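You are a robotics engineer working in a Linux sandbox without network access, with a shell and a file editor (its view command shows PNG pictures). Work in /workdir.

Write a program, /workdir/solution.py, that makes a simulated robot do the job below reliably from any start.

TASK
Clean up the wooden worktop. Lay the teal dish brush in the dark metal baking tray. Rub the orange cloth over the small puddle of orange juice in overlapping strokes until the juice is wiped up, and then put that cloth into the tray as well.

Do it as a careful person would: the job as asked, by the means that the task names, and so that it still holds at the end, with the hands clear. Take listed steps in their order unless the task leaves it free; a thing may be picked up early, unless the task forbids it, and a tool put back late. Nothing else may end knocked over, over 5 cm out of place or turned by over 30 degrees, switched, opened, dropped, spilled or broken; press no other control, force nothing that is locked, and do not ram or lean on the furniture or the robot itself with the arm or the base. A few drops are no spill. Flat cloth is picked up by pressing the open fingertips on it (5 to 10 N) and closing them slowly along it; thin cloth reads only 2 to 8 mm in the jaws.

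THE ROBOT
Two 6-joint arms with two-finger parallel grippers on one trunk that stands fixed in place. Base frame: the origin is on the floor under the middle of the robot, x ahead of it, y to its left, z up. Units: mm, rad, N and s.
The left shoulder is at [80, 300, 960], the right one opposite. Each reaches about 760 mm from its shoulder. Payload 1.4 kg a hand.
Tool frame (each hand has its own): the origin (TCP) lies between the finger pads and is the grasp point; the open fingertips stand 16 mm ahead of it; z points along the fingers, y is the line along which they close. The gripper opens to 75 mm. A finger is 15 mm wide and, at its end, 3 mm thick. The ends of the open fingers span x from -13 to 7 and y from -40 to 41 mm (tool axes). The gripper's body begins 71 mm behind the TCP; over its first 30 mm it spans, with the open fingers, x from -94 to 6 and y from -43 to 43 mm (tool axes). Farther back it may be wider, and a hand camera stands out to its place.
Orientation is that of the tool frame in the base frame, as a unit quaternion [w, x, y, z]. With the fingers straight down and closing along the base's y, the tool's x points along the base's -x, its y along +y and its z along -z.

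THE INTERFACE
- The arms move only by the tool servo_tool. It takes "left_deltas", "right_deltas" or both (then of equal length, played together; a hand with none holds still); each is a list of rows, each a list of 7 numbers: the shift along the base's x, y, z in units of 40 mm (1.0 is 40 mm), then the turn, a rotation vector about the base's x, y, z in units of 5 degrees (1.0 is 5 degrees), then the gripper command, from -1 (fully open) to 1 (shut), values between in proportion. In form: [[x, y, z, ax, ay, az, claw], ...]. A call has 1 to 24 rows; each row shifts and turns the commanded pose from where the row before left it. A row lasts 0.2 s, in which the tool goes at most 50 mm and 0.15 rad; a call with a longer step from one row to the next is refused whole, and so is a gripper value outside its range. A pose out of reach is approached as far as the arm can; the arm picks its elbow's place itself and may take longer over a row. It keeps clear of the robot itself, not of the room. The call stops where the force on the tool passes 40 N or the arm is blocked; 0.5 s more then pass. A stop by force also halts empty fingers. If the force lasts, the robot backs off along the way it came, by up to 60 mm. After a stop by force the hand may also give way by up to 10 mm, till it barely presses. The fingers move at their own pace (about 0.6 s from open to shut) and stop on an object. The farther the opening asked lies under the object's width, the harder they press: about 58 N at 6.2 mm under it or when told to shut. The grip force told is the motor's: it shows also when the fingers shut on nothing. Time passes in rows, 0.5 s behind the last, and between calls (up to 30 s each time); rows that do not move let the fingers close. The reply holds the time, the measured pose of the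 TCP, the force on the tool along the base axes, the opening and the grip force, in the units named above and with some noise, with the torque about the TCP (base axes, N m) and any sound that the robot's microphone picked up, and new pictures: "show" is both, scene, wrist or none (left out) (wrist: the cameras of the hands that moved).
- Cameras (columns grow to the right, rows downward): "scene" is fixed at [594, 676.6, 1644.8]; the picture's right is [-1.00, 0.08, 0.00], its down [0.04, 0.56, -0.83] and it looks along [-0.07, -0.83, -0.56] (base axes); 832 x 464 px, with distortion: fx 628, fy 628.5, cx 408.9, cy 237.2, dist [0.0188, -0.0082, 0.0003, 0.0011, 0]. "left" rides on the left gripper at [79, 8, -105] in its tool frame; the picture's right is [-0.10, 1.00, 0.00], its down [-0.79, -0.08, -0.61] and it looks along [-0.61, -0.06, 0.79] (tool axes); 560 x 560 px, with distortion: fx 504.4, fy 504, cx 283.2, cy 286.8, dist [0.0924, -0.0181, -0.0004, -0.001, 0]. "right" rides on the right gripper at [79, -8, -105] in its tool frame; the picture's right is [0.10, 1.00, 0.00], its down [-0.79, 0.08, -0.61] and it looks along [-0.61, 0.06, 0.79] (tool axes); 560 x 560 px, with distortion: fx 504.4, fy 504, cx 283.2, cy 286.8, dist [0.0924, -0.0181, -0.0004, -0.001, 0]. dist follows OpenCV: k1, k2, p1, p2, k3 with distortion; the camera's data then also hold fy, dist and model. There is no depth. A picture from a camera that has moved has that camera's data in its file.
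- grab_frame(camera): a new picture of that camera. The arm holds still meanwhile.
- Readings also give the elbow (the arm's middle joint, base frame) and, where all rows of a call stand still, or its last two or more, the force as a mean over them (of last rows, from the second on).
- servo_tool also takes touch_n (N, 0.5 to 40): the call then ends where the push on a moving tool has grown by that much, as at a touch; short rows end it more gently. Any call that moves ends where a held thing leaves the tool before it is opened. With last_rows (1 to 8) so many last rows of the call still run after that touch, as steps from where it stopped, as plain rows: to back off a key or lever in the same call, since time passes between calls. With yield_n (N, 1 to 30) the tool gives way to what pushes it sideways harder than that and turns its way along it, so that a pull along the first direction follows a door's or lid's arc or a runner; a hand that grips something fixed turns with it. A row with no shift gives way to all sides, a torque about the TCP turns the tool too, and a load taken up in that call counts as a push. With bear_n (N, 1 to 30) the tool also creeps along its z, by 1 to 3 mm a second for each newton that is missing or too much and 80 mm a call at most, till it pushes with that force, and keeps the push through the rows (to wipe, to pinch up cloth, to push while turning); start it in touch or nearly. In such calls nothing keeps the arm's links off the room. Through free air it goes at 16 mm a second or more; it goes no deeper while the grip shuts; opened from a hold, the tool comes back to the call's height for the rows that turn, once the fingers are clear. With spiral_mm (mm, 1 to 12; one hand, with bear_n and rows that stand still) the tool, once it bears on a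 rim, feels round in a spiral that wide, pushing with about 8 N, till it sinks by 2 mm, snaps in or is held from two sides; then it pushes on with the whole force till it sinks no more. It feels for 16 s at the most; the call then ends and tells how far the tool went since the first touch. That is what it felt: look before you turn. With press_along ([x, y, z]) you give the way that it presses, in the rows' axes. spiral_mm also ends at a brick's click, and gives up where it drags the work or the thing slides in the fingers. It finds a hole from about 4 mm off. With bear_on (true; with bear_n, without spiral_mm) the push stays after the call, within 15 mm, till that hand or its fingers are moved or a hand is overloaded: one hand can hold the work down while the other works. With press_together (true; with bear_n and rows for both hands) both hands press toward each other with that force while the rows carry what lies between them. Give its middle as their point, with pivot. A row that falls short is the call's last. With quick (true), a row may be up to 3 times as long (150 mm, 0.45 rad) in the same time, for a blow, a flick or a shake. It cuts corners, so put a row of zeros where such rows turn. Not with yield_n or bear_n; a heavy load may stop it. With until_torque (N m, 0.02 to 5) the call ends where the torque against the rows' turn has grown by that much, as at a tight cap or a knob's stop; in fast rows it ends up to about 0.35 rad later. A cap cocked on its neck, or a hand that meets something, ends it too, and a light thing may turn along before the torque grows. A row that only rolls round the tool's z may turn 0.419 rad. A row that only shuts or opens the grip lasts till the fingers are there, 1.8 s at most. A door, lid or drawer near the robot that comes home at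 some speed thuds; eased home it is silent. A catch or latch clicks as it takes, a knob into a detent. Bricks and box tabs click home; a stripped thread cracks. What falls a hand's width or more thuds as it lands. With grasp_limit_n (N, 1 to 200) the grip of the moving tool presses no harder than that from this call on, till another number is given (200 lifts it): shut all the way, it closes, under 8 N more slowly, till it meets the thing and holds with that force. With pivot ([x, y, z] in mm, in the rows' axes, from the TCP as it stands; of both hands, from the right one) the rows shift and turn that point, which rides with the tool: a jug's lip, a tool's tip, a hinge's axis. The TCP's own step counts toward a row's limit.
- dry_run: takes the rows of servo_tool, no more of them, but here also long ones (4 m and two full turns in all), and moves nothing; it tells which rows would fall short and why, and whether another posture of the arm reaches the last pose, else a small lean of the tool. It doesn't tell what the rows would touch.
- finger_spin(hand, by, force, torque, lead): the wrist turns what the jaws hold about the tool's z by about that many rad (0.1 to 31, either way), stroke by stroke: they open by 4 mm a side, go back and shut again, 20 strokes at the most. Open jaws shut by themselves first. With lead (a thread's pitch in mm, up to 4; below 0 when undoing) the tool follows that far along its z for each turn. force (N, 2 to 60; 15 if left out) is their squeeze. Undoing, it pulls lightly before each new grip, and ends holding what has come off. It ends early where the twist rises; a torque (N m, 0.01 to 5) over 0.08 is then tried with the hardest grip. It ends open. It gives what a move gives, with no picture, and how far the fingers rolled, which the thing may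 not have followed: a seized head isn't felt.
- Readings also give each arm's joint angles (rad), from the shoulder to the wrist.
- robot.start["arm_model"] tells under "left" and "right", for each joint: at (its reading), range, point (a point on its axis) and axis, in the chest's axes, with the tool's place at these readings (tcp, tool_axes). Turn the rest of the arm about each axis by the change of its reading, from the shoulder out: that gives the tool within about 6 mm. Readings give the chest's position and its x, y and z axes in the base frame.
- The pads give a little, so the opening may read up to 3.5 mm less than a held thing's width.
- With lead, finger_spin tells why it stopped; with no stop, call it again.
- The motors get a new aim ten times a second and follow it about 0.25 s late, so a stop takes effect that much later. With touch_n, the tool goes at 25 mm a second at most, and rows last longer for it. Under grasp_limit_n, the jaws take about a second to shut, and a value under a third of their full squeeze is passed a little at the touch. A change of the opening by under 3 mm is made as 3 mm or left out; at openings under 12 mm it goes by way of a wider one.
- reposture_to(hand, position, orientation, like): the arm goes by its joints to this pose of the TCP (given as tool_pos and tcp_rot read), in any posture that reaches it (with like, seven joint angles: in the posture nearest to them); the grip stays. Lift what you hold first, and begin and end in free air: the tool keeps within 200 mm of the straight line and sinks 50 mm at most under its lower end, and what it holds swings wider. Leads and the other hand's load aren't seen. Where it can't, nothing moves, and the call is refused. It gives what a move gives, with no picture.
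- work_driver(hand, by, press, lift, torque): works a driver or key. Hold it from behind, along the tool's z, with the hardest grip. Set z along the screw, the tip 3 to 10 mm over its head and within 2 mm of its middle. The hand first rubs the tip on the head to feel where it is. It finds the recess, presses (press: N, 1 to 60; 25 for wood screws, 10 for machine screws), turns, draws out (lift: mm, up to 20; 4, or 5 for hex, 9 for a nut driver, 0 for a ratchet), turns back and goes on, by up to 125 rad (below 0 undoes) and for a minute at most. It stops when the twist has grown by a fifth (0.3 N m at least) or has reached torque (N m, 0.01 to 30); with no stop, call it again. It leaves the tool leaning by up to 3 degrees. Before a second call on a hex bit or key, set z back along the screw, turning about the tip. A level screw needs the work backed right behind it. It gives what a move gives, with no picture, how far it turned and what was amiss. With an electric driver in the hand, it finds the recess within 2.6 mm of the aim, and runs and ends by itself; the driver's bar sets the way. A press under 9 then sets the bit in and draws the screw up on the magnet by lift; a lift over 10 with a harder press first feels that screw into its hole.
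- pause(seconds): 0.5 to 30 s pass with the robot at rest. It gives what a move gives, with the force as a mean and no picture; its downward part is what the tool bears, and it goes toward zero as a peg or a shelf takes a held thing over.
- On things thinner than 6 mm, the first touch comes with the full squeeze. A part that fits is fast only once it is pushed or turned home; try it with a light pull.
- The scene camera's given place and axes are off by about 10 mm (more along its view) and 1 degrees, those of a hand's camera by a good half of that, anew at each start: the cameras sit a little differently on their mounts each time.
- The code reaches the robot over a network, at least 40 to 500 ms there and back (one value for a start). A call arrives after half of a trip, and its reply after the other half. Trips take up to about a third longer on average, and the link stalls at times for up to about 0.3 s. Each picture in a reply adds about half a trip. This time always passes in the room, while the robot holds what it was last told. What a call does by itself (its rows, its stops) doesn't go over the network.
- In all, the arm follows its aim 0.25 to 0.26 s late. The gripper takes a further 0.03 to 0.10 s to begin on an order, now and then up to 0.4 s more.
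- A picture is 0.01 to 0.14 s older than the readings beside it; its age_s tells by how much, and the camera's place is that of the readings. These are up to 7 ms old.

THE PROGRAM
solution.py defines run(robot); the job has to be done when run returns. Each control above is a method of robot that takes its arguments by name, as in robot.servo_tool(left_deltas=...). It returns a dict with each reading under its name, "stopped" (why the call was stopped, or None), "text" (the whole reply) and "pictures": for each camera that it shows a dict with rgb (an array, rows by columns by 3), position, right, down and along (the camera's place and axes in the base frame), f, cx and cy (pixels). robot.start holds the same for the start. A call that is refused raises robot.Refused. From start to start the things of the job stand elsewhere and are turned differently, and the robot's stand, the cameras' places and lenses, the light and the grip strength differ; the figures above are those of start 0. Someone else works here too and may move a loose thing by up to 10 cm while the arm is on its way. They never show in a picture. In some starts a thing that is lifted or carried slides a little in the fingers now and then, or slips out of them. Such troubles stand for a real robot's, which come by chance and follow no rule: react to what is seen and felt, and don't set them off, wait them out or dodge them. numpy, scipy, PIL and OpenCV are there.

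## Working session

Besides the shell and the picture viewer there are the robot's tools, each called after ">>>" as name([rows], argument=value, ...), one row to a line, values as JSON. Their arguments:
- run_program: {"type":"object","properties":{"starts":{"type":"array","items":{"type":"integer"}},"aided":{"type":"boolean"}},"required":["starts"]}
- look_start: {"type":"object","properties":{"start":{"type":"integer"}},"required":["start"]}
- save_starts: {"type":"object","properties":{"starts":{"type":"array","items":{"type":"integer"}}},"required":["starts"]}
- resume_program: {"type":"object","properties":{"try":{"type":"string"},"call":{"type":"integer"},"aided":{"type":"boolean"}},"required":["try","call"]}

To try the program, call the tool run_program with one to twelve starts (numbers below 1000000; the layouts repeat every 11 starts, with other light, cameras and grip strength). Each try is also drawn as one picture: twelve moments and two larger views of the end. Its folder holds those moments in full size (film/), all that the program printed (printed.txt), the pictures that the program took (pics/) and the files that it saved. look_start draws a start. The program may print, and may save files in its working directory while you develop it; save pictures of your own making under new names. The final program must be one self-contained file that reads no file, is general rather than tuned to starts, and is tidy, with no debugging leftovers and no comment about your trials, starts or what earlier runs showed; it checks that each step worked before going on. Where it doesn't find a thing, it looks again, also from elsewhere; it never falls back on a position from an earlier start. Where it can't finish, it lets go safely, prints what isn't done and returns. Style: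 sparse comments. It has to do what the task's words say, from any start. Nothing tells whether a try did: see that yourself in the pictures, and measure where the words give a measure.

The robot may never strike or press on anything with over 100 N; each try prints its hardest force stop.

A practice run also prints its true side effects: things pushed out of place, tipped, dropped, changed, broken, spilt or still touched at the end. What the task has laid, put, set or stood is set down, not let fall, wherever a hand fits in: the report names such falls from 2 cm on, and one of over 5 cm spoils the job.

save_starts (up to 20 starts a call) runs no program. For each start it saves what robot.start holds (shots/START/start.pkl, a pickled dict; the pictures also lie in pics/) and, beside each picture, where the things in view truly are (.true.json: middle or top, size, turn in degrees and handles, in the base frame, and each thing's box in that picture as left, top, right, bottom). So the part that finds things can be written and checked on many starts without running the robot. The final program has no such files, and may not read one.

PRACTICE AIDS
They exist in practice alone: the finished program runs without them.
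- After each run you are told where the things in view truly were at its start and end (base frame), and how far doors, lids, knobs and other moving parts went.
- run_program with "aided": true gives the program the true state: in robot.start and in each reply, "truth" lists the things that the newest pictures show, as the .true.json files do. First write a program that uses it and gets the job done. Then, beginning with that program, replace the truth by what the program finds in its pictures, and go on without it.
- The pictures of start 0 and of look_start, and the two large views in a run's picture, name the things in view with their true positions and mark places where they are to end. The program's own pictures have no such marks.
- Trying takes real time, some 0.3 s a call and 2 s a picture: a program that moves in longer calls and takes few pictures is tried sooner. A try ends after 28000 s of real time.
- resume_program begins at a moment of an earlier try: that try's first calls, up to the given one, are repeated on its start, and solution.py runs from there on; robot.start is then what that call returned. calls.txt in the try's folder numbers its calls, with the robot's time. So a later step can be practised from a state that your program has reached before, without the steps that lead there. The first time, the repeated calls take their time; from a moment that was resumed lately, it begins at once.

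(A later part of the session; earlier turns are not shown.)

>>> run_program(starts=[8,9,10,11,14,23,35,49], aided=true)

```text
start 8: the program ran to its end; ended at 41 s after 33 calls; force stops 0; side effects: none; picture: runs/009_start8/film.png
truly, at the start (base frame, mm): dish brush middle [589.0, -465.0, 930.0], turned 3.0 degrees; baking tray middle [685.0, -262.0, 930.0], turned -180.0 degrees; orange face cloth middle [628.0, 22.0, 923.0], its own corners [[727.0, -82.0, 923.0], [733.0, 116.0, 923.0], [534.0, 122.0, 923.0], [528.0, -75.0, 923.0]], 100% lying open; blue flannel middle [628.0, -648.0, 923.0], its own corners [[759.0, -765.0, 924.0], [747.0, -526.0, 923.0], [505.0, -536.0, 923.0], [517.0, -775.0, 925.0]], 100% lying open
truly, at the end (base frame, mm): dish brush middle [589.0, -465.0, 930.0], turned 3.0 degrees; baking tray middle [685.0, -262.0, 930.0], turned -180.0 degrees; orange face cloth middle [628.0, 22.0, 923.0], its own corners [[727.0, -82.0, 923.0], [733.0, 116.0, 923.0], [534.0, 122.0, 923.0], [528.0, -75.0, 923.0]], 100% lying open; laundry liquid bottle lid middle [900.0, -220.0, 1095.0], turned -90.0 degrees; laundry liquid bottle middle [900.0, -220.0, 1010.0], turned -90.0 degrees; game counter middle [999.0, -233.0, 1146.0], turned 103.0 degrees; game counter middle [999.0, -236.0, 1094.0], turned 96.0 degrees; chair leg pad middle [999.0, -155.0, 1146.0], turned 91.0 degrees; game counter middle [999.0, -250.0, 1042.0], turned 98.0 degrees; chair leg pad middle [999.0, -156.0, 1094.0], turned 126.0 degrees; top counters drawer middle [1030.0, -238.0, 1153.0], slid to 0.0 (shut 0.0, open 95.0); chair leg pad middle [999.0, -170.0, 1042.0], turned 110.0 degrees; middle counters drawer middle [1030.0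, -238.0, 1101.0], slid to 0.0 (shut 0.0, open 95.0); top pads drawer middle [1030.0, -166.0, 1153.0], slid to 0.0 (shut 0.0, open 95.0); steel nut middle [999.0, -86.0, 1147.0], turned 130.0 degrees; steel nut middle [999.0, -93.0, 1095.0], turned 101.0 degrees
truly, parts that move: lantern crank turns from 0 (shut) to 360 (open) degrees: -0 at the start, -0 to -0 on the way, -0 at the end; lantern button slides from 0 (shut) to 2 (open) mm: -0 at the start, -0 to -0 on the way, -0 at the end; second green peg jaw turns from 0 (shut) to 15 (open) degrees: -0 at the start, -0 to -0 on the way, -0 at the end; second blue peg jaw turns from 0 (shut) to 15 (open) degrees: -0 at the start, -0 to -0 on the way, -0 at the end; blue peg jaw turns from 0 (shut) to 15 (open) degrees: -0 at the start, -0 to -0 on the way, -0 at the end; second orange peg jaw turns from 0 (shut) to 15 (open) degrees: -0 at the start, -0 to -0 on the way, -0 at the end; orange peg jaw turns from 0 (shut) to 15 (open) degrees: -0 at the start, -0 to -0 on the way, -0 at the end; purple peg jaw turns from 0 (shut) to 15 (open) degrees: -0 at the start, -0 to -0 on the way, -0 at the end

start 9: the program ran to its end; ended at 52 s after 33 calls; force stops 0; side effects: none; picture: runs/009_start9/film.png
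truly, at the start (base frame, mm): dish brush middle [565.0, -399.0, 929.0], turned 2.0 degrees; baking tray middle [685.0, -212.0, 930.0], turned -180.0 degrees; orange face cloth middle [628.0, 72.0, 923.0], its own corners [[727.0, -32.0, 923.0], [733.0, 166.0, 923.0], [534.0, 172.0, 923.0], [528.0, -25.0, 923.0]], 100% lying open; blue flannel middle [628.0, -598.0, 923.0], its own corners [[759.0, -715.0, 924.0], [747.0, -476.0, 923.0], [505.0, -486.0, 923.0], [517.0, -725.0, 925.0]], 100% lying open
truly, at the end (base frame, mm): dish brush middle [565.0, -399.0, 929.0], turned 2.0 degrees; baking tray middle [685.0, -212.0, 930.0], turned -180.0 degrees; orange face cloth middle [628.0, 72.0, 923.0], its own corners [[727.0, -32.0, 923.0], [733.0, 166.0, 923.0], [534.0, 172.0, 923.0], [528.0, -25.0, 923.0]], 100% lying open; laundry liquid bottle lid middle [900.0, -170.0, 1095.0], turned -90.0 degrees; laundry liquid bottle middle [900.0, -170.0, 1010.0], turned -90.0 degrees; game counter middle [999.0, -183.0, 1146.0], turned 103.0 degrees; game counter middle [999.0, -186.0, 1094.0], turned 96.0 degrees; chair leg pad middle [999.0, -105.0, 1146.0], turned 91.0 degrees; chair leg pad middle [999.0, -106.0, 1094.0], turned 126.0 degrees; game counter middle [999.0, -200.0, 1042.0], turned 98.0 degrees; top counters drawer middle [1030.0, -188.0, 1153.0], slid to 0.0 (shut 0.0, open 95.0); chair leg pad middle [999.0, -120.0, 1042.0], turned 110.0 degrees; middle counters drawer middle [1030.0, -188.0, 1101.0], slid to 0.0 (shut 0.0, open 95.0); steel nut middle [999.0, -36.0, 1147.0], turned 130.0 degrees; top pads drawer middle [1030.0, -116.0, 1153.0], slid to 0.0 (shut 0.0, open 95.0); steel nut middle [999.0, -43.0, 1095.0], turned 101.0 degrees
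truly, parts that move: lantern crank turns from 0 (shut) to 360 (open) degrees: -0 at the start, -0 to -0 on the way, -0 at the end; second yellow peg jaw turns from 0 (shut) to 15 (open) degrees: -0 at the start, -0 to -0 on the way, -0 at the end; second green peg jaw turns from 0 (shut) to 15 (open) degrees: -0 at the start, -0 to -0 on the way, -0 at the end; green peg jaw turns from 0 (shut) to 15 (open) degrees: -0 at the start, -0 to -0 on the way, -0 at the end; second blue peg jaw turns from 0 (shut) to 15 (open) degrees: -0 at the start, -0 to -0 on the way, -0 at the end; blue peg jaw turns from 0 (shut) to 15 (open) degrees: -0 at the start, -0 to -0 on the way, -0 at the end; second orange peg jaw turns from 0 (shut) to 15 (open) degrees: -0 at the start, -0 to -0 on the way, -0 at the end; orange peg jaw turns from 0 (shut) to 15 (open) degrees: -0 at the start, -0 to -0 on the way, -0 at the end

start 10: the program ran to its end; ended at 52 s after 33 calls; force stops 0; side effects: none; picture: runs/009_start10/film.png
truly, at the start (base frame, mm): dish brush middle [560.0, -333.0, 930.0], turned -162.0 degrees; baking tray middle [635.0, -162.0, 930.0], turned -180.0 degrees; orange face cloth middle [578.0, 122.0, 923.0], its own corners [[677.0, 18.0, 923.0], [683.0, 216.0, 923.0], [484.0, 222.0, 923.0], [478.0, 25.0, 923.0]], 100% lying open; blue flannel middle [578.0, -548.0, 923.0], its own corners [[709.0, -665.0, 924.0], [697.0, -426.0, 923.0], [455.0, -436.0, 923.0], [467.0, -675.0, 925.0]], 100% lying open; right laundry cupboard door middle [459.0, -449.0, 511.0], turned to 0.0 degrees (shut 0.0, open 100.0)
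truly, at the end (base frame, mm): dish brush middle [560.0, -333.0, 930.0], turned -162.0 degrees; baking tray middle [635.0, -162.0, 930.0], turned -180.0 degrees; orange face cloth middle [578.0, 122.0, 923.0], its own corners [[677.0, 18.0, 923.0], [683.0, 216.0, 923.0], [484.0, 222.0, 923.0], [478.0, 25.0, 923.0]], 100% lying open; laundry liquid bottle lid middle [850.0, -120.0, 1095.0], turned -90.0 degrees; laundry liquid bottle middle [850.0, -120.0, 1010.0], turned -90.0 degrees; game counter middle [949.0, -133.0, 1146.0], turned 103.0 degrees; game counter middle [949.0, -136.0, 1094.0], turned 96.0 degrees; chair leg pad middle [949.0, -55.0, 1146.0], turned 91.0 degrees; game counter middle [949.0, -150.0, 1042.0], turned 98.0 degrees; chair leg pad middle [949.0, -56.0, 1094.0], turned 126.0 degrees; top counters drawer middle [980.0, -138.0, 1153.0], slid to 0.0 (shut 0.0, open 95.0); chair leg pad middle [949.0, -70.0, 1042.0], turned 110.0 degrees; middle counters drawer middle [980.0, -138.0, 1101.0], slid to 0.0 (shut 0.0, open 95.0); top pads drawer middle [980.0, -66.0, 1153.0], slid to 0.0 (shut 0.0, open 95.0); steel nut middle [949.0, 14.0, 1147.0], turned 130.0 degrees; steel nut middle [949.0, 7.0, 1095.0], turned 101.0 degrees
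truly, parts that move: right laundry cupboard door turns from 0 (shut) to 100 (open) degrees: 0 at the start, 0 to 0 on the way, 0 at the end; lantern crank turns from 0 (shut) to 360 (open) degrees: -0 at the start, -0 to -0 on the way, -0 at the end; second green peg jaw turns from 0 (shut) to 15 (open) degrees: -0 at the start, -0 to -0 on the way, -0 at the end; second blue peg jaw turns from 0 (shut) to 15 (open) degrees: -0 at the start, -0 to -0 on the way, -0 at the end; blue peg jaw turns from 0 (shut) to 15 (open) degrees: -0 at the start, -0 to -0 on the way, -0 at the end; second orange peg jaw turns from 0 (shut) to 15 (open) degrees: -0 at the start, -0 to -0 on the way, -0 at the end; orange peg jaw turns from 0 (shut) to 15 (open) degrees: -0 at the start, -0 to -0 on the way, -0 at the end; top counters drawer slides from 0 (shut) to 95 (open) mm: 0 at the start, 0 to 0 on the way, 0 at the end

start 11: the program ran to its end; ended at 56 s after 33 calls; force stops 0; side effects: none; picture: runs/009_start11/film.png
truly, at the start (base frame, mm): dish brush middle [598.0, -449.0, 930.0], turned 4.0 degrees; baking tray middle [685.0, -262.0, 930.0], turned -180.0 degrees; orange face cloth middle [628.0, 22.0, 923.0], its own corners [[727.0, -82.0, 923.0], [733.0, 116.0, 923.0], [534.0, 122.0, 923.0], [528.0, -75.0, 923.0]], 100% lying open; blue flannel middle [628.0, -648.0, 923.0], its own corners [[759.0, -765.0, 924.0], [747.0, -526.0, 923.0], [505.0, -536.0, 923.0], [517.0, -775.0, 925.0]], 100% lying open
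truly, at the end (base frame, mm): dish brush middle [598.0, -449.0, 930.0], turned 4.0 degrees; baking tray middle [685.0, -262.0, 930.0], turned -180.0 degrees; orange face cloth middle [628.0, 22.0, 923.0], its own corners [[727.0, -82.0, 923.0], [733.0, 116.0, 923.0], [534.0, 122.0, 923.0], [528.0, -75.0, 923.0]], 100% lying open; laundry liquid bottle lid middle [900.0, -220.0, 1095.0], turned -90.0 degrees; laundry liquid bottle middle [900.0, -220.0, 1010.0], turned -90.0 degrees; game counter middle [999.0, -233.0, 1146.0], turned 103.0 degrees; game counter middle [999.0, -236.0, 1094.0], turned 96.0 degrees; chair leg pad middle [999.0, -155.0, 1146.0], turned 91.0 degrees; game counter middle [999.0, -250.0, 1042.0], turned 98.0 degrees; chair leg pad middle [999.0, -156.0, 1094.0], turned 126.0 degrees; top counters drawer middle [1030.0, -238.0, 1153.0], slid to 0.0 (shut 0.0, open 95.0); chair leg pad middle [999.0, -170.0, 1042.0], turned 110.0 degrees; middle counters drawer middle [1030.0, -238.0, 1101.0], slid to 0.0 (shut 0.0, open 95.0); top pads drawer middle [1030.0, -166.0, 1153.0], slid to 0.0 (shut 0.0, open 95.0); steel nut middle [999.0, -86.0, 1147.0], turned 130.0 degrees; steel nut middle [999.0, -93.0, 1095.0], turned 101.0 degrees
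truly, parts that move: lantern crank turns from 0 (shut) to 360 (open) degrees: -0 at the start, -0 to -0 on the way, -0 at the end; lantern button slides from 0 (shut) to 2 (open) mm: -0 at the start, -0 to -0 on the way, -0 at the end; second green peg jaw turns from 0 (shut) to 15 (open) degrees: -0 at the start, -0 to -0 on the way, -0 at the end; second blue peg jaw turns from 0 (shut) to 15 (open) degrees: -0 at the start, -0 to -0 on the way, -0 at the end; blue peg jaw turns from 0 (shut) to 15 (open) degrees: -0 at the start, -0 to -0 on the way, -0 at the end; second orange peg jaw turns from 0 (shut) to 15 (open) degrees: -0 at the start, -0 to -0 on the way, -0 at the end; orange peg jaw turns from 0 (shut) to 15 (open) degrees: -0 at the start, -0 to -0 on the way, -0 at the end; purple peg jaw turns from 0 (shut) to 15 (open) degrees: -0 at the start, -0 to -0 on the way, -0 at the end

start 14: the program ran to its end; ended at 38 s after 33 calls; force stops 0; side effects: none; picture: runs/009_start14/film.png
truly, at the start (base frame, mm): dish brush middle [546.0, -343.0, 930.0], turned 159.0 degrees; baking tray middle [635.0, -162.0, 930.0], turned -180.0 degrees; orange face cloth middle [578.0, 122.0, 923.0], its own corners [[677.0, 18.0, 923.0], [683.0, 216.0, 923.0], [484.0, 222.0, 923.0], [478.0, 25.0, 923.0]], 100% lying open; blue flannel middle [578.0, -548.0, 923.0], its own corners [[709.0, -665.0, 924.0], [697.0, -426.0, 923.0], [455.0, -436.0, 923.0], [467.0, -675.0, 925.0]], 100% lying open; right laundry cupboard door middle [459.0, -449.0, 511.0], turned to 0.0 degrees (shut 0.0, open 100.0)
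truly, at the end (base frame, mm): dish brush middle [546.0, -343.0, 930.0], turned 159.0 degrees; baking tray middle [635.0, -162.0, 930.0], turned -180.0 degrees; orange face cloth middle [578.0, 122.0, 923.0], its own corners [[677.0, 18.0, 923.0], [683.0, 216.0, 923.0], [484.0, 222.0, 923.0], [478.0, 25.0, 923.0]], 100% lying open; laundry liquid bottle lid middle [850.0, -120.0, 1095.0], turned -90.0 degrees; laundry liquid bottle middle [850.0, -120.0, 1010.0], turned -90.0 degrees; game counter middle [949.0, -133.0, 1146.0], turned 103.0 degrees; game counter middle [949.0, -136.0, 1094.0], turned 96.0 degrees; chair leg pad middle [949.0, -55.0, 1146.0], turned 91.0 degrees; game counter middle [949.0, -150.0, 1042.0], turned 98.0 degrees; chair leg pad middle [949.0, -56.0, 1094.0], turned 126.0 degrees; top counters drawer middle [980.0, -138.0, 1153.0], slid to 0.0 (shut 0.0, open 95.0); chair leg pad middle [949.0, -70.0, 1042.0], turned 110.0 degrees; middle counters drawer middle [980.0, -138.0, 1101.0], slid to 0.0 (shut 0.0, open 95.0); top pads drawer middle [980.0, -66.0, 1153.0], slid to 0.0 (shut 0.0, open 95.0); steel nut middle [949.0, 14.0, 1147.0], turned 130.0 degrees; bottom counters drawer middle [980.0, -138.0, 1049.0], slid to 0.0 (shut 0.0, open 95.0)
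truly, parts that move: right laundry cupboard door turns from 0 (shut) to 100 (open) degrees: 0 at the start, 0 to 0 on the way, 0 at the end; lantern crank turns from 0 (shut) to 360 (open) degrees: -0 at the start, -0 to -0 on the way, -0 at the end; second yellow peg jaw turns from 0 (shut) to 15 (open) degrees: -0 at the start, -0 to -0 on the way, -0 at the end; second green peg jaw turns from 0 (shut) to 15 (open) degrees: -0 at the start, -0 to -0 on the way, -0 at the end; green peg jaw turns from 0 (shut) to 15 (open) degrees: -0 at the start, -0 to -0 on the way, -0 at the end; second blue peg jaw turns from 0 (shut) to 15 (open) degrees: -0 at the start, -0 to -0 on the way, -0 at the end; blue peg jaw turns from 0 (shut) to 15 (open) degrees: -0 at the start, -0 to -0 on the way, -0 at the end; second orange peg jaw turns from 0 (shut) to 15 (open) degrees: -0 at the start, -0 to -0 on the way, -0 at the end

start 23: the program ran to its end; ended at 40 s after 33 calls; force stops 0; side effects: none; picture: runs/009_start23/film.png
truly, at the start (base frame, mm): dish brush middle [613.0, -376.0, 930.0], turned -14.0 degrees; baking tray middle [635.0, -212.0, 930.0], turned -180.0 degrees; orange face cloth middle [578.0, 72.0, 923.0], its own corners [[677.0, -32.0, 923.0], [683.0, 166.0, 923.0], [484.0, 172.0, 923.0], [478.0, -25.0, 923.0]], 100% lying open; blue flannel middle [578.0, -598.0, 923.0], its own corners [[709.0, -715.0, 924.0], [697.0, -476.0, 923.0], [455.0, -486.0, 923.0], [467.0, -725.0, 925.0]], 100% lying open
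truly, at the end (base frame, mm): dish brush middle [613.0, -376.0, 930.0], turned -14.0 degrees; baking tray middle [635.0, -212.0, 930.0], turned -180.0 degrees; orange face cloth middle [578.0, 72.0, 923.0], its own corners [[677.0, -32.0, 923.0], [683.0, 166.0, 923.0], [484.0, 172.0, 923.0], [478.0, -25.0, 923.0]], 100% lying open; laundry liquid bottle lid middle [850.0, -170.0, 1095.0], turned -90.0 degrees; laundry liquid bottle middle [850.0, -170.0, 1010.0], turned -90.0 degrees; game counter middle [949.0, -183.0, 1146.0], turned 103.0 degrees; game counter middle [949.0, -186.0, 1094.0], turned 96.0 degrees; chair leg pad middle [949.0, -105.0, 1146.0], turned 91.0 degrees; game counter middle [949.0, -200.0, 1042.0], turned 98.0 degrees; chair leg pad middle [949.0, -106.0, 1094.0], turned 126.0 degrees; top counters drawer middle [980.0, -188.0, 1153.0], slid to 0.0 (shut 0.0, open 95.0); middle counters drawer middle [980.0, -188.0, 1101.0], slid to 0.0 (shut 0.0, open 95.0); top pads drawer middle [980.0, -116.0, 1153.0], slid to 0.0 (shut 0.0, open 95.0); steel nut middle [949.0, -36.0, 1147.0], turned 130.0 degrees; steel nut middle [949.0, -43.0, 1095.0], turned 101.0 degrees; middle pads drawer middle [980.0, -116.0, 1101.0], slid to 0.0 (shut 0.0, open 95.0)
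truly, parts that move: lantern crank turns from 0 (shut) to 360 (open) degrees: -0 at the start, -0 to -0 on the way, -0 at the end; bottom counters drawer slides from 0 (shut) to 95 (open) mm: 0 at the start, 0 to 0 on the way, 0 at the end; second green peg jaw turns from 0 (shut) to 15 (open) degrees: -0 at the start, -0 to -0 on the way, -0 at the end; second blue peg jaw turns from 0 (shut) to 15 (open) degrees: -0 at the start, -0 to -0 on the way, -0 at the end; blue peg jaw turns from 0 (shut) to 15 (open) degrees: -0 at the start, -0 to -0 on the way, -0 at the end; second orange peg jaw turns from 0 (shut) to 15 (open) degrees: -0 at the start, -0 to -0 on the way, -0 at the end; orange peg jaw turns from 0 (shut) to 15 (open) degrees: -0 at the start, -0 to -0 on the way, -0 at the end; purple peg jaw turns from 0 (shut) to 15 (open) degrees: -0 at the start, -0 to -0 on the way, -0 at the end

start 35: the program ran to its end; ended at 42 s after 33 calls; force stops 0; side effects: none; picture: runs/009_start35/film.png
truly, at the start (base frame, mm): dish brush middle [614.0, -416.0, 930.0], turned 170.0 degrees; baking tray middle [685.0, -262.0, 930.0], turned -180.0 degrees; orange face cloth middle [628.0, 22.0, 923.0], its own corners [[727.0, -82.0, 923.0], [733.0, 116.0, 923.0], [534.0, 122.0, 923.0], [528.0, -75.0, 923.0]], 100% lying open; blue flannel middle [628.0, -648.0, 923.0], its own corners [[759.0, -765.0, 924.0], [747.0, -526.0, 923.0], [505.0, -536.0, 923.0], [517.0, -775.0, 925.0]], 100% lying open
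truly, at the end (base frame, mm): dish brush middle [614.0, -416.0, 930.0], turned 170.0 degrees; baking tray middle [685.0, -262.0, 930.0], turned -180.0 degrees; orange face cloth middle [628.0, 22.0, 923.0], its own corners [[727.0, -82.0, 923.0], [733.0, 116.0, 923.0], [534.0, 122.0, 923.0], [528.0, -75.0, 923.0]], 100% lying open; laundry liquid bottle lid middle [900.0, -220.0, 1095.0], turned -90.0 degrees; laundry liquid bottle middle [900.0, -220.0, 1010.0], turned -90.0 degrees; game counter middle [999.0, -233.0, 1146.0], turned 103.0 degrees; game counter middle [999.0, -236.0, 1094.0], turned 96.0 degrees; chair leg pad middle [999.0, -155.0, 1146.0], turned 91.0 degrees; chair leg pad middle [999.0, -156.0, 1094.0], turned 126.0 degrees; top counters drawer middle [1030.0, -238.0, 1153.0], slid to 0.0 (shut 0.0, open 95.0); middle counters drawer middle [1030.0, -238.0, 1101.0], slid to 0.0 (shut 0.0, open 95.0); game counter middle [1039.0, -228.0, 1146.0], turned 97.0 degrees; top pads drawer middle [1030.0, -166.0, 1153.0], slid to 0.0 (shut 0.0, open 95.0); steel nut middle [999.0, -86.0, 1147.0], turned 130.0 degrees; steel nut middle [999.0, -93.0, 1095.0], turned 101.0 degrees; middle pads drawer middle [1030.0, -166.0, 1101.0], slid to 0.0 (shut 0.0, open 95.0)
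truly, parts that move: lantern crank turns from 0 (shut) to 360 (open) degrees: -0 at the start, -0 to -0 on the way, -0 at the end; top counters drawer slides from 0 (shut) to 95 (open) mm: 0 at the start, 0 to 0 on the way, 0 at the end; middle counters drawer slides from 0 (shut) to 95 (open) mm: 0 at the start, 0 to 0 on the way, 0 at the end; top pads drawer slides from 0 (shut) to 95 (open) mm: 0 at the start, 0 to 0 on the way, 0 at the end; middle pads drawer slides from 0 (shut) to 95 (open) mm: 0 at the start, 0 to 0 on the way, 0 at the end; bottom counters drawer slides from 0 (shut) to 95 (open) mm: 0 at the start, 0 to 0 on the way, 0 at the end; bottom pads drawer slides from 0 (shut) to 95 (open) mm: 0 at the start, 0 to 0 on the way, 0 at the end; top nuts drawer slides from 0 (shut) to 95 (open) mm: 0 at the start, 0 to 0 on the way, 0 at the end

start 49: the program ran to its end; ended at 39 s after 33 calls; force stops 0; side effects: bib was laid on the spill, not wiped over it; picture: runs/009_start49/film.png
truly, at the start (base frame, mm): dish brush middle [548.0, -376.0, 930.0], turned -170.0 degrees; baking tray middle [635.0, -212.0, 930.0], turned -180.0 degrees; orange face cloth middle [578.0, 72.0, 923.0], its own corners [[677.0, -32.0, 923.0], [683.0, 166.0, 923.0], [484.0, 172.0, 923.0], [478.0, -25.0, 923.0]], 100% lying open; blue flannel middle [578.0, -598.0, 923.0], its own corners [[709.0, -715.0, 924.0], [697.0, -476.0, 923.0], [455.0, -486.0, 923.0], [467.0, -725.0, 925.0]], 100% lying open; right laundry cupboard door middle [459.0, -499.0, 511.0], turned to 0.0 degrees (shut 0.0, open 100.0)
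truly, at the end (base frame, mm): dish brush middle [548.0, -376.0, 930.0], turned -170.0 degrees; baking tray middle [635.0, -212.0, 930.0], turned -180.0 degrees; orange face cloth middle [577.0, 72.0, 923.0], its own corners [[677.0, -32.0, 923.0], [683.0, 166.0, 923.0], [484.0, 172.0, 923.0], [478.0, -25.0, 923.0]], 100% lying open; laundry liquid bottle lid middle [850.0, -170.0, 1095.0], turned -90.0 degrees; laundry liquid bottle middle [850.0, -170.0, 1010.0], turned -90.0 degrees; game counter middle [949.0, -183.0, 1146.0], turned 103.0 degrees; game counter middle [949.0, -186.0, 1094.0], turned 96.0 degrees; chair leg pad middle [949.0, -105.0, 1146.0], turned 91.0 degrees; game counter middle [949.0, -200.0, 1042.0], turned 98.0 degrees; chair leg pad middle [949.0, -106.0, 1094.0], turned 126.0 degrees; chair leg pad middle [949.0, -120.0, 1042.0], turned 110.0 degrees; top counters drawer middle [980.0, -188.0, 1153.0], slid to 0.0 (shut 0.0, open 95.0); middle counters drawer middle [980.0, -188.0, 1101.0], slid to 0.0 (shut 0.0, open 95.0); game counter middle [989.0, -178.0, 1146.0], turned 97.0 degrees; top pads drawer middle [980.0, -116.0, 1153.0], slid to 0.0 (shut 0.0, open 95.0); steel nut middle [949.0, -36.0, 1147.0], turned 130.0 degrees
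truly, parts that move: right laundry cupboard door turns from 0 (shut) to 100 (open) degrees: 0 at the start, 0 to 0 on the way, 0 at the end; lantern crank turns from 0 (shut) to 360 (open) degrees: -0 at the start, -0 to -0 on the way, -0 at the end; second yellow peg jaw turns from 0 (shut) to 15 (open) degrees: -0 at the start, -0 to -0 on the way, -0 at the end; second green peg jaw turns from 0 (shut) to 15 (open) degrees: -0 at the start, -0 to -0 on the way, -0 at the end; second blue peg jaw turns from 0 (shut) to 15 (open) degrees: -0 at the start, -0 to -0 on the way, -0 at the end; green peg jaw turns from 0 (shut) to 15 (open) degrees: -0 at the start, -0 to -0 on the way, -0 at the end; blue peg jaw turns from 0 (shut) to 15 (open) degrees: -0 at the start, -0 to -0 on the way, -0 at the end; top counters drawer slides from 0 (shut) to 95 (open) mm: 0 at the start, 0 to 0 on the way, 0 at the end
```

```bash
cd /workdir && ls && cat p_arm.py && cat p_dev.py
```

```text
base.py
fake.py
fitk.py
kin.py
lib0.py
p_arm.py
p_dev.py
p_exp.py
p_exp_full.py
pics
runs
shots
solution.py
start0
v.py
v2.py
import cv2
import numpy as np
from scipy import ndimage
from scipy.optimize import least_squares, minimize
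from scipy.spatial.transform import Rotation

TOP = 920.0
UP = np.array([0.0, 0.0, 1.0])
STIFFNESS = np.array([150.0, 150.0, 150.0, 15.0, 15.0, 15.0])


class GiveUp(Exception):
    pass


def turn(vector):
    return Rotation.from_rotvec(vector).as_matrix()


def turn_between(start, end):
    return Rotation.from_matrix(end @ start.T).as_rotvec()


def tool_rot(heading, tilt):
    """Jaws level, fingers leaning `tilt` degrees from straight down toward `heading`."""
    return turn(np.radians(heading) * UP) @ turn([0, -np.radians(tilt), 0]) @ np.diag([-1.0, 1.0, -1.0])


def at(xy, z):
    return np.array([xy[0], xy[1], z], float)


def unit(degrees):
    return np.array([np.cos(np.radians(degrees)), np.sin(np.radians(degrees))])


def bearing(vector):
    return np.degrees(np.arctan2(vector[1], vector[0]))


class Chain:
    """Kinematics of one arm."""

    def __init__(self, start, hand):
        model = start['arm_model'][hand]
        origin, axes = np.array(start['chest position']), np.array(start['chest axes']).T
        self.live = [i for i, (lo, hi) in enumerate(model['range']) if hi > lo]
        self.rest = np.array(model['at'])[self.live]
        self.lo, self.hi = (np.array(model['range'])[self.live] + [0.06, -0.06]).T
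        self.lo[2] = 0.5  # the elbow stays a little bent
        self.point = np.array(model['point'])[self.live] @ axes.T + origin
        axis = np.array(model['axis'])[self.live] @ axes.T
        self.axis = axis / np.linalg.norm(axis, axis=1)[:, None]
        self.tcp = axes @ model['tcp'] + origin
        self.tool = axes @ Rotation.from_matrix(np.array(model['tool_axes']).T).as_matrix()

    def forward(self, q):
        rot, shift, points, axes = np.eye(3), np.zeros(3), [], []
        for p, a, joint in zip(self.point, self.axis, turn(self.axis * (q - self.rest)[:, None])):
            points.append(rot @ p + shift)
            axes.append(rot @ a)
            shift = shift + rot @ (p - joint @ p)
            rot = rot @ joint
        return rot @ self.tcp + shift, rot @ self.tool, np.array(points), np.array(axes)

    def solve(self, pos, rot, q):
        """Joints for the nearest reachable pose (the lean gives way first), and the miss."""
        q = np.clip(q, self.lo, self.hi)
        for _ in range(40):
            p, r, points, axes = self.forward(q)
            error = np.r_[pos - p, 40 * turn_between(r, rot)]
            jac = np.hstack([np.cross(axes, p - points), 40 * axes]).T
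            pull = jac.T @ error
            jac[:, ((q <= self.lo) & (pull < 0)) | ((q >= self.hi) & (pull > 0))] = 0
            step = np.linalg.solve(jac.T @ jac + 10 * np.eye(6), jac.T @ error)
            if np.abs(step).max() < 1e-4:
                break
            q = np.clip(q + step * min(1, 0.3 / np.abs(step).max()), self.lo, self.hi)
        return q, np.linalg.norm(error)


class Arm:
    """One arm. It is soft, so the commanded pose is tracked apart from the measured one."""

    def __init__(self, robot, hand):
        self.robot, self.hand, self.state = robot, hand, robot.start
        self.chain = Chain(robot.start, hand)
        self.base = self.chain.point[0, :2]
        self.opening = 75.0
        self.sync()
        self.home = self.pos, self.rot
        shot = robot.start['pictures'][hand]
        self.lens = self.rot.T @ (shot['position'] - self.pos)
        self.gaze = self.rot.T @ (shot['along'] - 0.33 * shot['down']) / np.hypot(1, 0.33)

    @property
    def pos(self):
        return np.array(self.state[self.hand + '_tool_pos'])

    @property
    def rot(self):
        return Rotation.from_quat(np.roll(self.state[self.hand + '_tcp_rot'], -1)).as_matrix()

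    @property
    def width(self):
        return self.state[self.hand + '_width']

    @property
    def joints(self):
        return np.array(self.state[self.hand + '_joint angles'])[self.chain.live]

    def sync(self):
        self.aim, self.aim_rot = self.pos, self.rot

    def heading(self, point):
        return bearing(point[:2] - self.base)

    def seed(self, point):
        swivel = self.chain.axis[0, 2] * np.radians(self.heading(point))
        return np.array([swivel, 0.5, 1.1, 1.0, np.pi / 2, 0.0])

    def reaches(self, pos, rot):
        return self.chain.solve(pos, rot, self.seed(pos))[1] < 0.3

    def play(self, rows, **options):
        """Runs rows; False if they were cut short."""
        for i in range(0, len(rows), 24):
            part = {self.hand + '_deltas': [[float(v) for v in row] for row in rows[i:i + 24]]}
            self.state = self.robot.servo_tool(show='none', **part, **options)
            if self.state['stopped'] or 'out of reach' in self.state['text']:
                self.sync()
                return False
        return True

    def row(self, shift=(0, 0, 0), twist=(0, 0, 0)):
        return [*np.divide(shift, 40), *np.degrees(twist) / 5, 1 - self.opening / 37.5]

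    def follow(self, joint_path):
        rows = []
        for q in joint_path:
            pos, rot = self.chain.forward(q)[:2]
            shift, twist = pos - self.aim, turn_between(self.aim_rot, rot)
            n = int(max(np.linalg.norm(shift) / 48, np.linalg.norm(twist) / 0.145)) + 1
            rows += [self.row(shift / n, twist / n)] * n
            self.aim, self.aim_rot = pos, rot
        return self.play(rows)

    def swing(self, goal):
        """Joint by joint, for large turns in free air."""
        q = self.chain.solve(self.aim, self.aim_rot, self.joints)[0]
        n = int(np.abs((goal - q) / [0.07, 0.07, 0.1, 0.12, 0.12, 0.13]).max()) + 1
        return self.follow(np.linspace(q, goal, n + 1)[1:])

    def swing_to(self, pos, rot):
        return self.swing(self.chain.solve(pos, rot, self.seed(pos))[0])

    def move(self, *poses, step=30.0):
        """Straight lines through (position, rotation) pairs."""
        q, path, last, last_rot = self.joints, [], self.aim, self.aim_rot
        for pos, rot in poses:
            twist = turn_between(last_rot, rot)
            n = int(max(np.linalg.norm(pos - last) / step, np.linalg.norm(twist) / 0.12)) + 1
            for t in np.arange(1, n + 1) / n:
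                q = self.chain.solve(last + t * (pos - last), turn(t * twist) @ last_rot, q)[0]
                path.append(q)
            last, last_rot = pos, rot
        return self.follow(path)

    def grip(self, *openings):
        rows = []
        for self.opening in openings:
            rows.append(self.row())
        self.play(rows + [self.row()])

    def pushing(self, pos, rot, force):
        """The command that holds the tool at this pose while it exerts this force."""
        q = self.chain.solve(pos, rot, self.joints)[0]
        p, _, points, axes = self.chain.forward(q)
        return self.chain.forward(q + np.cross(axes, p - points) @ force / 1000 / STIFFNESS)[:2]

    def touch_down(self, pos, rot, depth=30.0):
        """Lowers the tool to pos, and on until it lags behind its command; gives that height."""
        for z in np.arange(pos[2], pos[2] - depth, -7.0):
            self.move(self.pushing(at(pos, z), rot, -3 * UP), step=8)
            if self.pos[2] - self.aim[2] > 13:
                return self.pos[2]
        return None

    def view(self, target, distance, roll, across=0.0):
        """Swings to a view of the target in the part of the picture that the fingers leave free.

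        The hand rolls toward `roll`; `across` is the bearing that the picture's width should take.
        """
        easy = self.seed(target) + [0, 0, 0, 0, 0, roll]

        def cost(q):
            pos, rot = self.chain.forward(q)[:2]
            gaze, lens = rot @ self.gaze, pos + rot @ self.lens
            return np.r_[(lens + distance * gaze - target) / 4, 4 * gaze[:2], max(0, TOP + 85 - pos[2]) / 4,
                         8 * rot[:2, 1] @ unit(across + 90), (q - easy) * [0, 0.5, 0.5, 0.5, 2, 2]]

        return self.swing(least_squares(cost, easy, bounds=(self.chain.lo, self.chain.hi), xtol=1e-3).x)


import pickle
LOG = []
def note(arm, tag, *cams):
    r = dict(arm.state); s = arm; h = arm.hand
    r['pictures'] = {}
    for c in cams:
        g = arm.robot.grab_frame(camera=c); r['pictures'].update(g['pictures']); r['truth'] = g.get('truth')
    LOG.append((tag, r))
    print(tag, r['clock'], h[0], s.pos, 'lag', np.round(s.pos-s.aim), 'tilt %.1f' % np.degrees(np.arccos(-s.rot[2,2])), 'F', r[h+'_contact_force'], 'w', r[h+'_width'], r[h+'_grip_force'], (r['stopped'] or '')[:60], 'REACH' if 'out of reach' in r['text'] else '', file=open("notes.txt","a"))
    return r
def run(robot):
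    LOG.append(('start', robot.start))
    try: job(robot)
    finally: pickle.dump(LOG, open('log.pkl','wb'))
```

```bash
cd /workdir && cat p_exp_full.py && cat p_exp.py && cat lib0.py && cat fake.py && cat v2.py
```

```text
def job(robot):
    a=Arm(robot,'right'); b=Arm(robot,'left')
    T={t['name']:t for t in robot.start['truth']}
    tray=np.array(T['baking tray']['centre'][:2]); cloth=np.array(T['orange face cloth']['centre'][:2])
    br=np.array(T['dish brush']['centre'][:2]); yaw=(T['dish brush']['yaw']+90)%180-90
    pud=tray+[-145,130]
    for arm in (a,b): arm.move((at(arm.pos-[25,0,0],1040),tool_rot(0,20)))
    note(a,'up','scene')
    a.view(at(tray,930),400,1.6); note(a,'vtray','right','scene')
    a.view(at(br,930),330,1.6,yaw); note(a,'vbrush','right')
    g=br-35*unit(yaw); goal=tray+[-35,-45]
    tilt=next((t for t in range(24,44) if all(a.reaches(at(p,z),tool_rot(h,t)) for p,h,z in ((g,yaw,985),(goal,0,965)))),44)
    print('tilt',tilt)
    R=tool_rot(yaw,tilt); R0=tool_rot(0,tilt)
    a.swing_to(at(g,940)-85*R[:,2],R); note(a,'bpre','right')
    a.opening=55
    a.move((at(g,965),R),step=15); note(a,'bnear','right')
    z=a.touch_down(at(g,942),R); note(a,'btouch %s'%z)
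    a.move((at(g,z+2),R)); a.grip(25,0); note(a,'bgrip','right')
    a.move((at(g,z+45),R),step=12); note(a,'blift','right')
    a.move((at(goal-[25,0],z+45),R0),step=15); note(a,'bover','right','scene')
    a.move((at(goal,z+28),R0),step=10)
    z2=a.touch_down(at(goal,z+3),R0); note(a,'bset %s'%z2)
    a.move((at(goal,z2),R0)); a.grip(30,42); note(a,'bopen')
    a.move((at(goal,z2+20)-70*R0[:,2],R0),step=15); a.opening=75; note(a,'bout','right','scene')
    a.view(at(pud,920),230,0,a.heading(pud)+90); note(a,'vpud','right')
    a.view(at(cloth,920),380,-1.6); note(a,'vcloth','right')
    P=cloth+[-50,-50]; h=a.heading(P)
    tilt=next((t for t in range(24,44) if a.reaches(at(P,960),tool_rot(h,t))),44); print('tilt',tilt)
    R=tool_rot(h,tilt)
    a.swing_to(at(P,945)-70*R[:,2],R); note(a,'cpre','right')
    a.move((at(P,962),R),step=15); note(a,'cnear','right')
    z=a.touch_down(at(P,945),R); note(a,'ctouch %s'%z)
    a.move(a.pushing(at(P,z-1),R,-7*UP),step=8); note(a,'cpress','right')
    a.grip(60,45,30,15,0); note(a,'cpinch','right')
    a.move((at(P,z+25),R),step=12); note(a,'clift','right')
    hang=at(tray+[-20,0],1175); Rh=tool_rot(a.heading(hang),70)
    a.move((at(P+[-20,-20],1175),tool_rot(h,65)),(hang,Rh),step=25); note(a,'chang','scene')
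    park=b.aim,b.aim_rot
    b.view(at(pud,920),280,0,b.heading(pud)+90); note(b,'lpud','left','scene'); b.swing_to(*park)
    Rw=tool_rot(a.heading(pud),28)
    a.move((at(pud+[30,110],1175),tool_rot(h,65)),(at(pud+[20,70],1060),tool_rot(h,45)),(at(pud+[0,10],975),Rw),step=20); note(a,'wover','right','scene')
    z=a.touch_down(at(pud+[0,10],945),Rw); note(a,'wtouch %s'%z,'right')
    for dy in (30,15,0,-10):
        for dx in (40,-40):
            a.move(a.pushing(at(pud+[dx,dy],z),Rw,np.array([np.sign(dx)*2,0,-3])),step=12); note(a,'s',*(['right'] if dx<0 else []))
    a.move((at(pud+[0,10],z+25),Rw),step=12)
    a.move((at(pud+[20,50],1175),tool_rot(a.heading(pud),60)),(hang,Rh),step=25); note(a,'chang','scene')
    b.view(at(pud,920),280,0,b.heading(pud)+90); note(b,'lpud2','left'); b.swing_to(*park)
    for dx,zz,t in ((25,1160,75),(20,1090,65),(-20,1030,50),(-60,970,36)):
        p=at(tray+[dx,-5],zz); a.move((p,tool_rot(a.heading(p),t)),step=15); note(a,'lay','scene')
    a.grip(20,45); R=a.aim_rot
    a.move((a.aim+[0,0,25]-70*R[:,2],R),step=15); a.opening=75
    a.view(at(tray,930),400,1.6); note(a,'vtray','right','scene')
    a.view(at(pud,920),230,0,a.heading(pud)+90); note(a,'vpud','right')
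def job(robot):
    a=Arm(robot,'right'); b=Arm(robot,'left')
    T={t['name']:t for t in robot.start['truth']}
    tray=np.array(T['baking tray']['centre'][:2]); cloth=np.array(T['orange face cloth']['centre'][:2])
    br=np.array(T['dish brush']['centre'][:2]); yaw=(T['dish brush']['yaw']+90)%180-90
    pud=tray+[-145,130]
    for arm in (a,b): arm.move((at(arm.pos-[25,0,0],1040),tool_rot(0,20)))
    note(a,'up','scene')
    a.view(at(tray+[-20,35],930),440,1.6); note(a,'vtray','right')
    a.view(at(br,930),330,1.6,yaw); note(a,'vbrush','right')
    g=br-35*unit(yaw); goal=tray+[-35,-45]
    tilt=next((t for t in range(24,44) if all(a.reaches(at(p,z),tool_rot(h,t)) for p,h,z in ((g,yaw,985),(goal,0,965)))),44)
    R=tool_rot(yaw,tilt); R0=tool_rot(0,tilt)
    a.view(at(br-60*unit(yaw),930),260,0,yaw+90); note(a,'vbrush0','right')
    a.swing_to(at(g,940)-85*R[:,2],R); note(a,'bpre','right')
    a.opening=55
    a.move((at(g,968),R),step=15); note(a,'bnear','right','scene')
    a.move((at(g,940)-85*R[:,2],R)); a.opening=75
    a.view(at(tray+[-140,0],930),280,0,90); note(a,'vtray0','right','scene')
    a.view(at(pud,920),230,0,a.heading(pud)+90); note(a,'vpud','right')
    a.view(at(cloth+[-30,-30],920),400,1.6); note(a,'vcloth','right')
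    P=cloth+[-50,-50]; h=a.heading(P)
    tilt=next((t for t in range(24,44) if a.reaches(at(P,960),tool_rot(h,t))),44)
    R=tool_rot(h,tilt)
    a.view(at(P,920),280,0,h+90); note(a,'vcloth0','right')
    a.swing_to(at(P,945)-70*R[:,2],R); note(a,'cpre','right')
    a.move((at(P,965),R),step=15); note(a,'cnear','right')
    a.move((at(P,945)-70*R[:,2],R))
    hang=at(tray+[-20,0],1175); a.swing_to(hang,tool_rot(a.heading(hang),70))
    b.view(at(pud,920),300,0,b.heading(pud)+90); note(b,'lpud','left','scene')
import pickle, json, numpy as np, cv2
def load(s): return pickle.load(open(f'shots/{s}/start.pkl','rb'))
def truth(s):
    out={}
    for c in ('left','right','scene'):
        for t in json.load(open(f'shots/{s}/pics/000_{c}.true.json'))['things']: out[t['name']]=t
    return out
def project(p,P):
    P=np.asarray(P,float); d=P-np.asarray(p['position'])
    z=d@np.asarray(p['along']); x=d@np.asarray(p['right'])/z; y=d@np.asarray(p['down'])/z
    k1,k2,p1,p2,k3=p['dist']; r2=x*x+y*y; k=1+k1*r2+k2*r2*r2+k3*r2**3
    xd=x*k+2*p1*x*y+p2*(r2+2*x*x); yd=y*k+p1*(r2+2*y*y)+2*p2*x*y
    u=p['f']*xd+p['cx']; v=p['fy']*yd+p['cy']
    bad=(z<=0)|(r2>2)
    return np.stack([np.where(bad,-1e4,u),np.where(bad,-1e4,v)],-1)
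def ortho(p,z,x0=400,x1=1000,y0=-850,y1=300,res=1.0):
    xs=np.arange(x1,x0,-res); ys=np.arange(y1,y0,-res)
    X,Y=np.meshgrid(xs,ys,indexing='ij')
    uv=project(p,np.stack([X,Y,np.full_like(X,z)],-1)).astype(np.float32)
    return cv2.remap(p['rgb'],uv[...,0],uv[...,1],cv2.INTER_CUBIC)
def draw_truth(im,T,x1,y1,res):
    def px(p): return (int(round((y1-p[1])/res*16)),int(round((x1-p[0])/res*16)))
    for t in T:
        if 'corners' in t: P=t['corners']
        elif 'size' in t:
            a=np.radians(t['yaw']); u=np.array([np.cos(a),np.sin(a)]); v=np.array([-u[1],u[0]]); c=np.array(t['centre'][:2])
            P=[c+i*u*t['size'][0]/2+j*v*t['size'][1]/2 for i,j in ((1,1),(1,-1),(-1,-1),(-1,1))]
        else: continue
        cv2.polylines(im,[np.array([px(p) for p in P])],True,(255,0,255),1,cv2.LINE_AA,4)
    return im
def sheet(ims,cols,path):
    from PIL import Image
    h=max(i.shape[0] for i in ims); w=max(i.shape[1] for i in ims)
    W=Image.new('RGB',(w*cols,h*((len(ims)+cols-1)//cols)))
    for i,im in enumerate(ims): W.paste(Image.fromarray(im),((i%cols)*w,(i//cols)*h))
    W.save(path)
# kinematic stand-in for the robot: checks paths offline
import numpy as np, copy
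from lib0 import *
from scipy.spatial.transform import Rotation as Ro
import p_arm
class Fake:
    class Refused(Exception): pass
    def __init__(s,n):
        s.start=load(n); s.start['truth']=list(truth(n).values()); s.r={k:v for k,v in s.start.items() if k!='pictures'}
        s.ch={h:p_arm.Chain(s.start,h) for h in ('left','right')}
        for c in s.ch.values(): c.lo=c.lo-0.05; c.hi=c.hi+0.05; c.lo[2]=0.3
        s.cmd={h:(np.array(s.r[h+'_tool_pos']),Ro.from_quat(np.roll(s.r[h+'_tcp_rot'],-1)).as_matrix()) for h in s.ch}
    def grab_frame(s,camera): return dict(s.r,pictures={})
    def servo_tool(s,show=None,**k):
        s.r=dict(s.r)
        for h in s.ch:
            for row in k.get(h+'_deltas',[]):
                d=np.array(row[:3])*40; w=np.radians(np.array(row[3:6])*5)
                assert np.linalg.norm(d)<=50 and np.linalg.norm(w)<=0.15,row
                p,R=s.cmd[h]; p=p+d; R=p_arm.turn(w)@R; s.cmd[h]=p,R
                p=p.copy()
                if p[0]>420: p[2]=max(p[2],942)
                c=s.ch[h]; qq=np.array(s.r[h+'_joint angles']); q,e=c.solve(p,R,qq[c.live]); qq[c.live]=q
                if e>1: print('   miss',h,p.round(),e.round(1))
                s.r[h+'_joint angles']=qq.tolist(); s.r[h+'_tool_pos']=p.round(1).tolist(); s.r[h+'_tcp_rot']=np.roll(Ro.from_matrix(R).as_quat(),1).tolist()
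                s.r['clock']=round(s.r['clock']+0.2,1)
        s.r['clock']=round(s.r['clock']+0.7,1)
        return s.r
if __name__=='__main__':
    import sys,solution
    solution.job(Fake(int(sys.argv[1])))
import sys,glob
from lib0 import *
# usage: v2.py 'runglob' tag:cam,tag:cam cols scale [crop]
ims=[]
for run in sorted(sum([glob.glob('runs/'+g) for g in sys.argv[1].split(',')],[])):
    L=pickle.load(open(run+'/log.pkl','rb'))
    for tc in sys.argv[2].split(','):
        tag,cam=tc.split(':')
        for t,r in L:
            if t.split()[0]==tag and cam in r['pictures']:
                im=r['pictures'][cam]['rgb']; sc=float(sys.argv[4])
                if len(sys.argv)>5:
                    l,tp,rr,b=map(int,sys.argv[5].split(',')); im=im[tp:b,l:rr]
                im=cv2.resize(np.ascontiguousarray(im),None,fx=sc,fy=sc,interpolation=cv2.INTER_AREA if sc<1 else cv2.INTER_CUBIC)
                cv2.putText(im,run.split('start')[1]+':'+t,(4,14),0,0.5,(255,255,0),1,cv2.LINE_AA); ims.append(im)
sheet(ims,int(sys.argv[3]),'pics/a.png')
```

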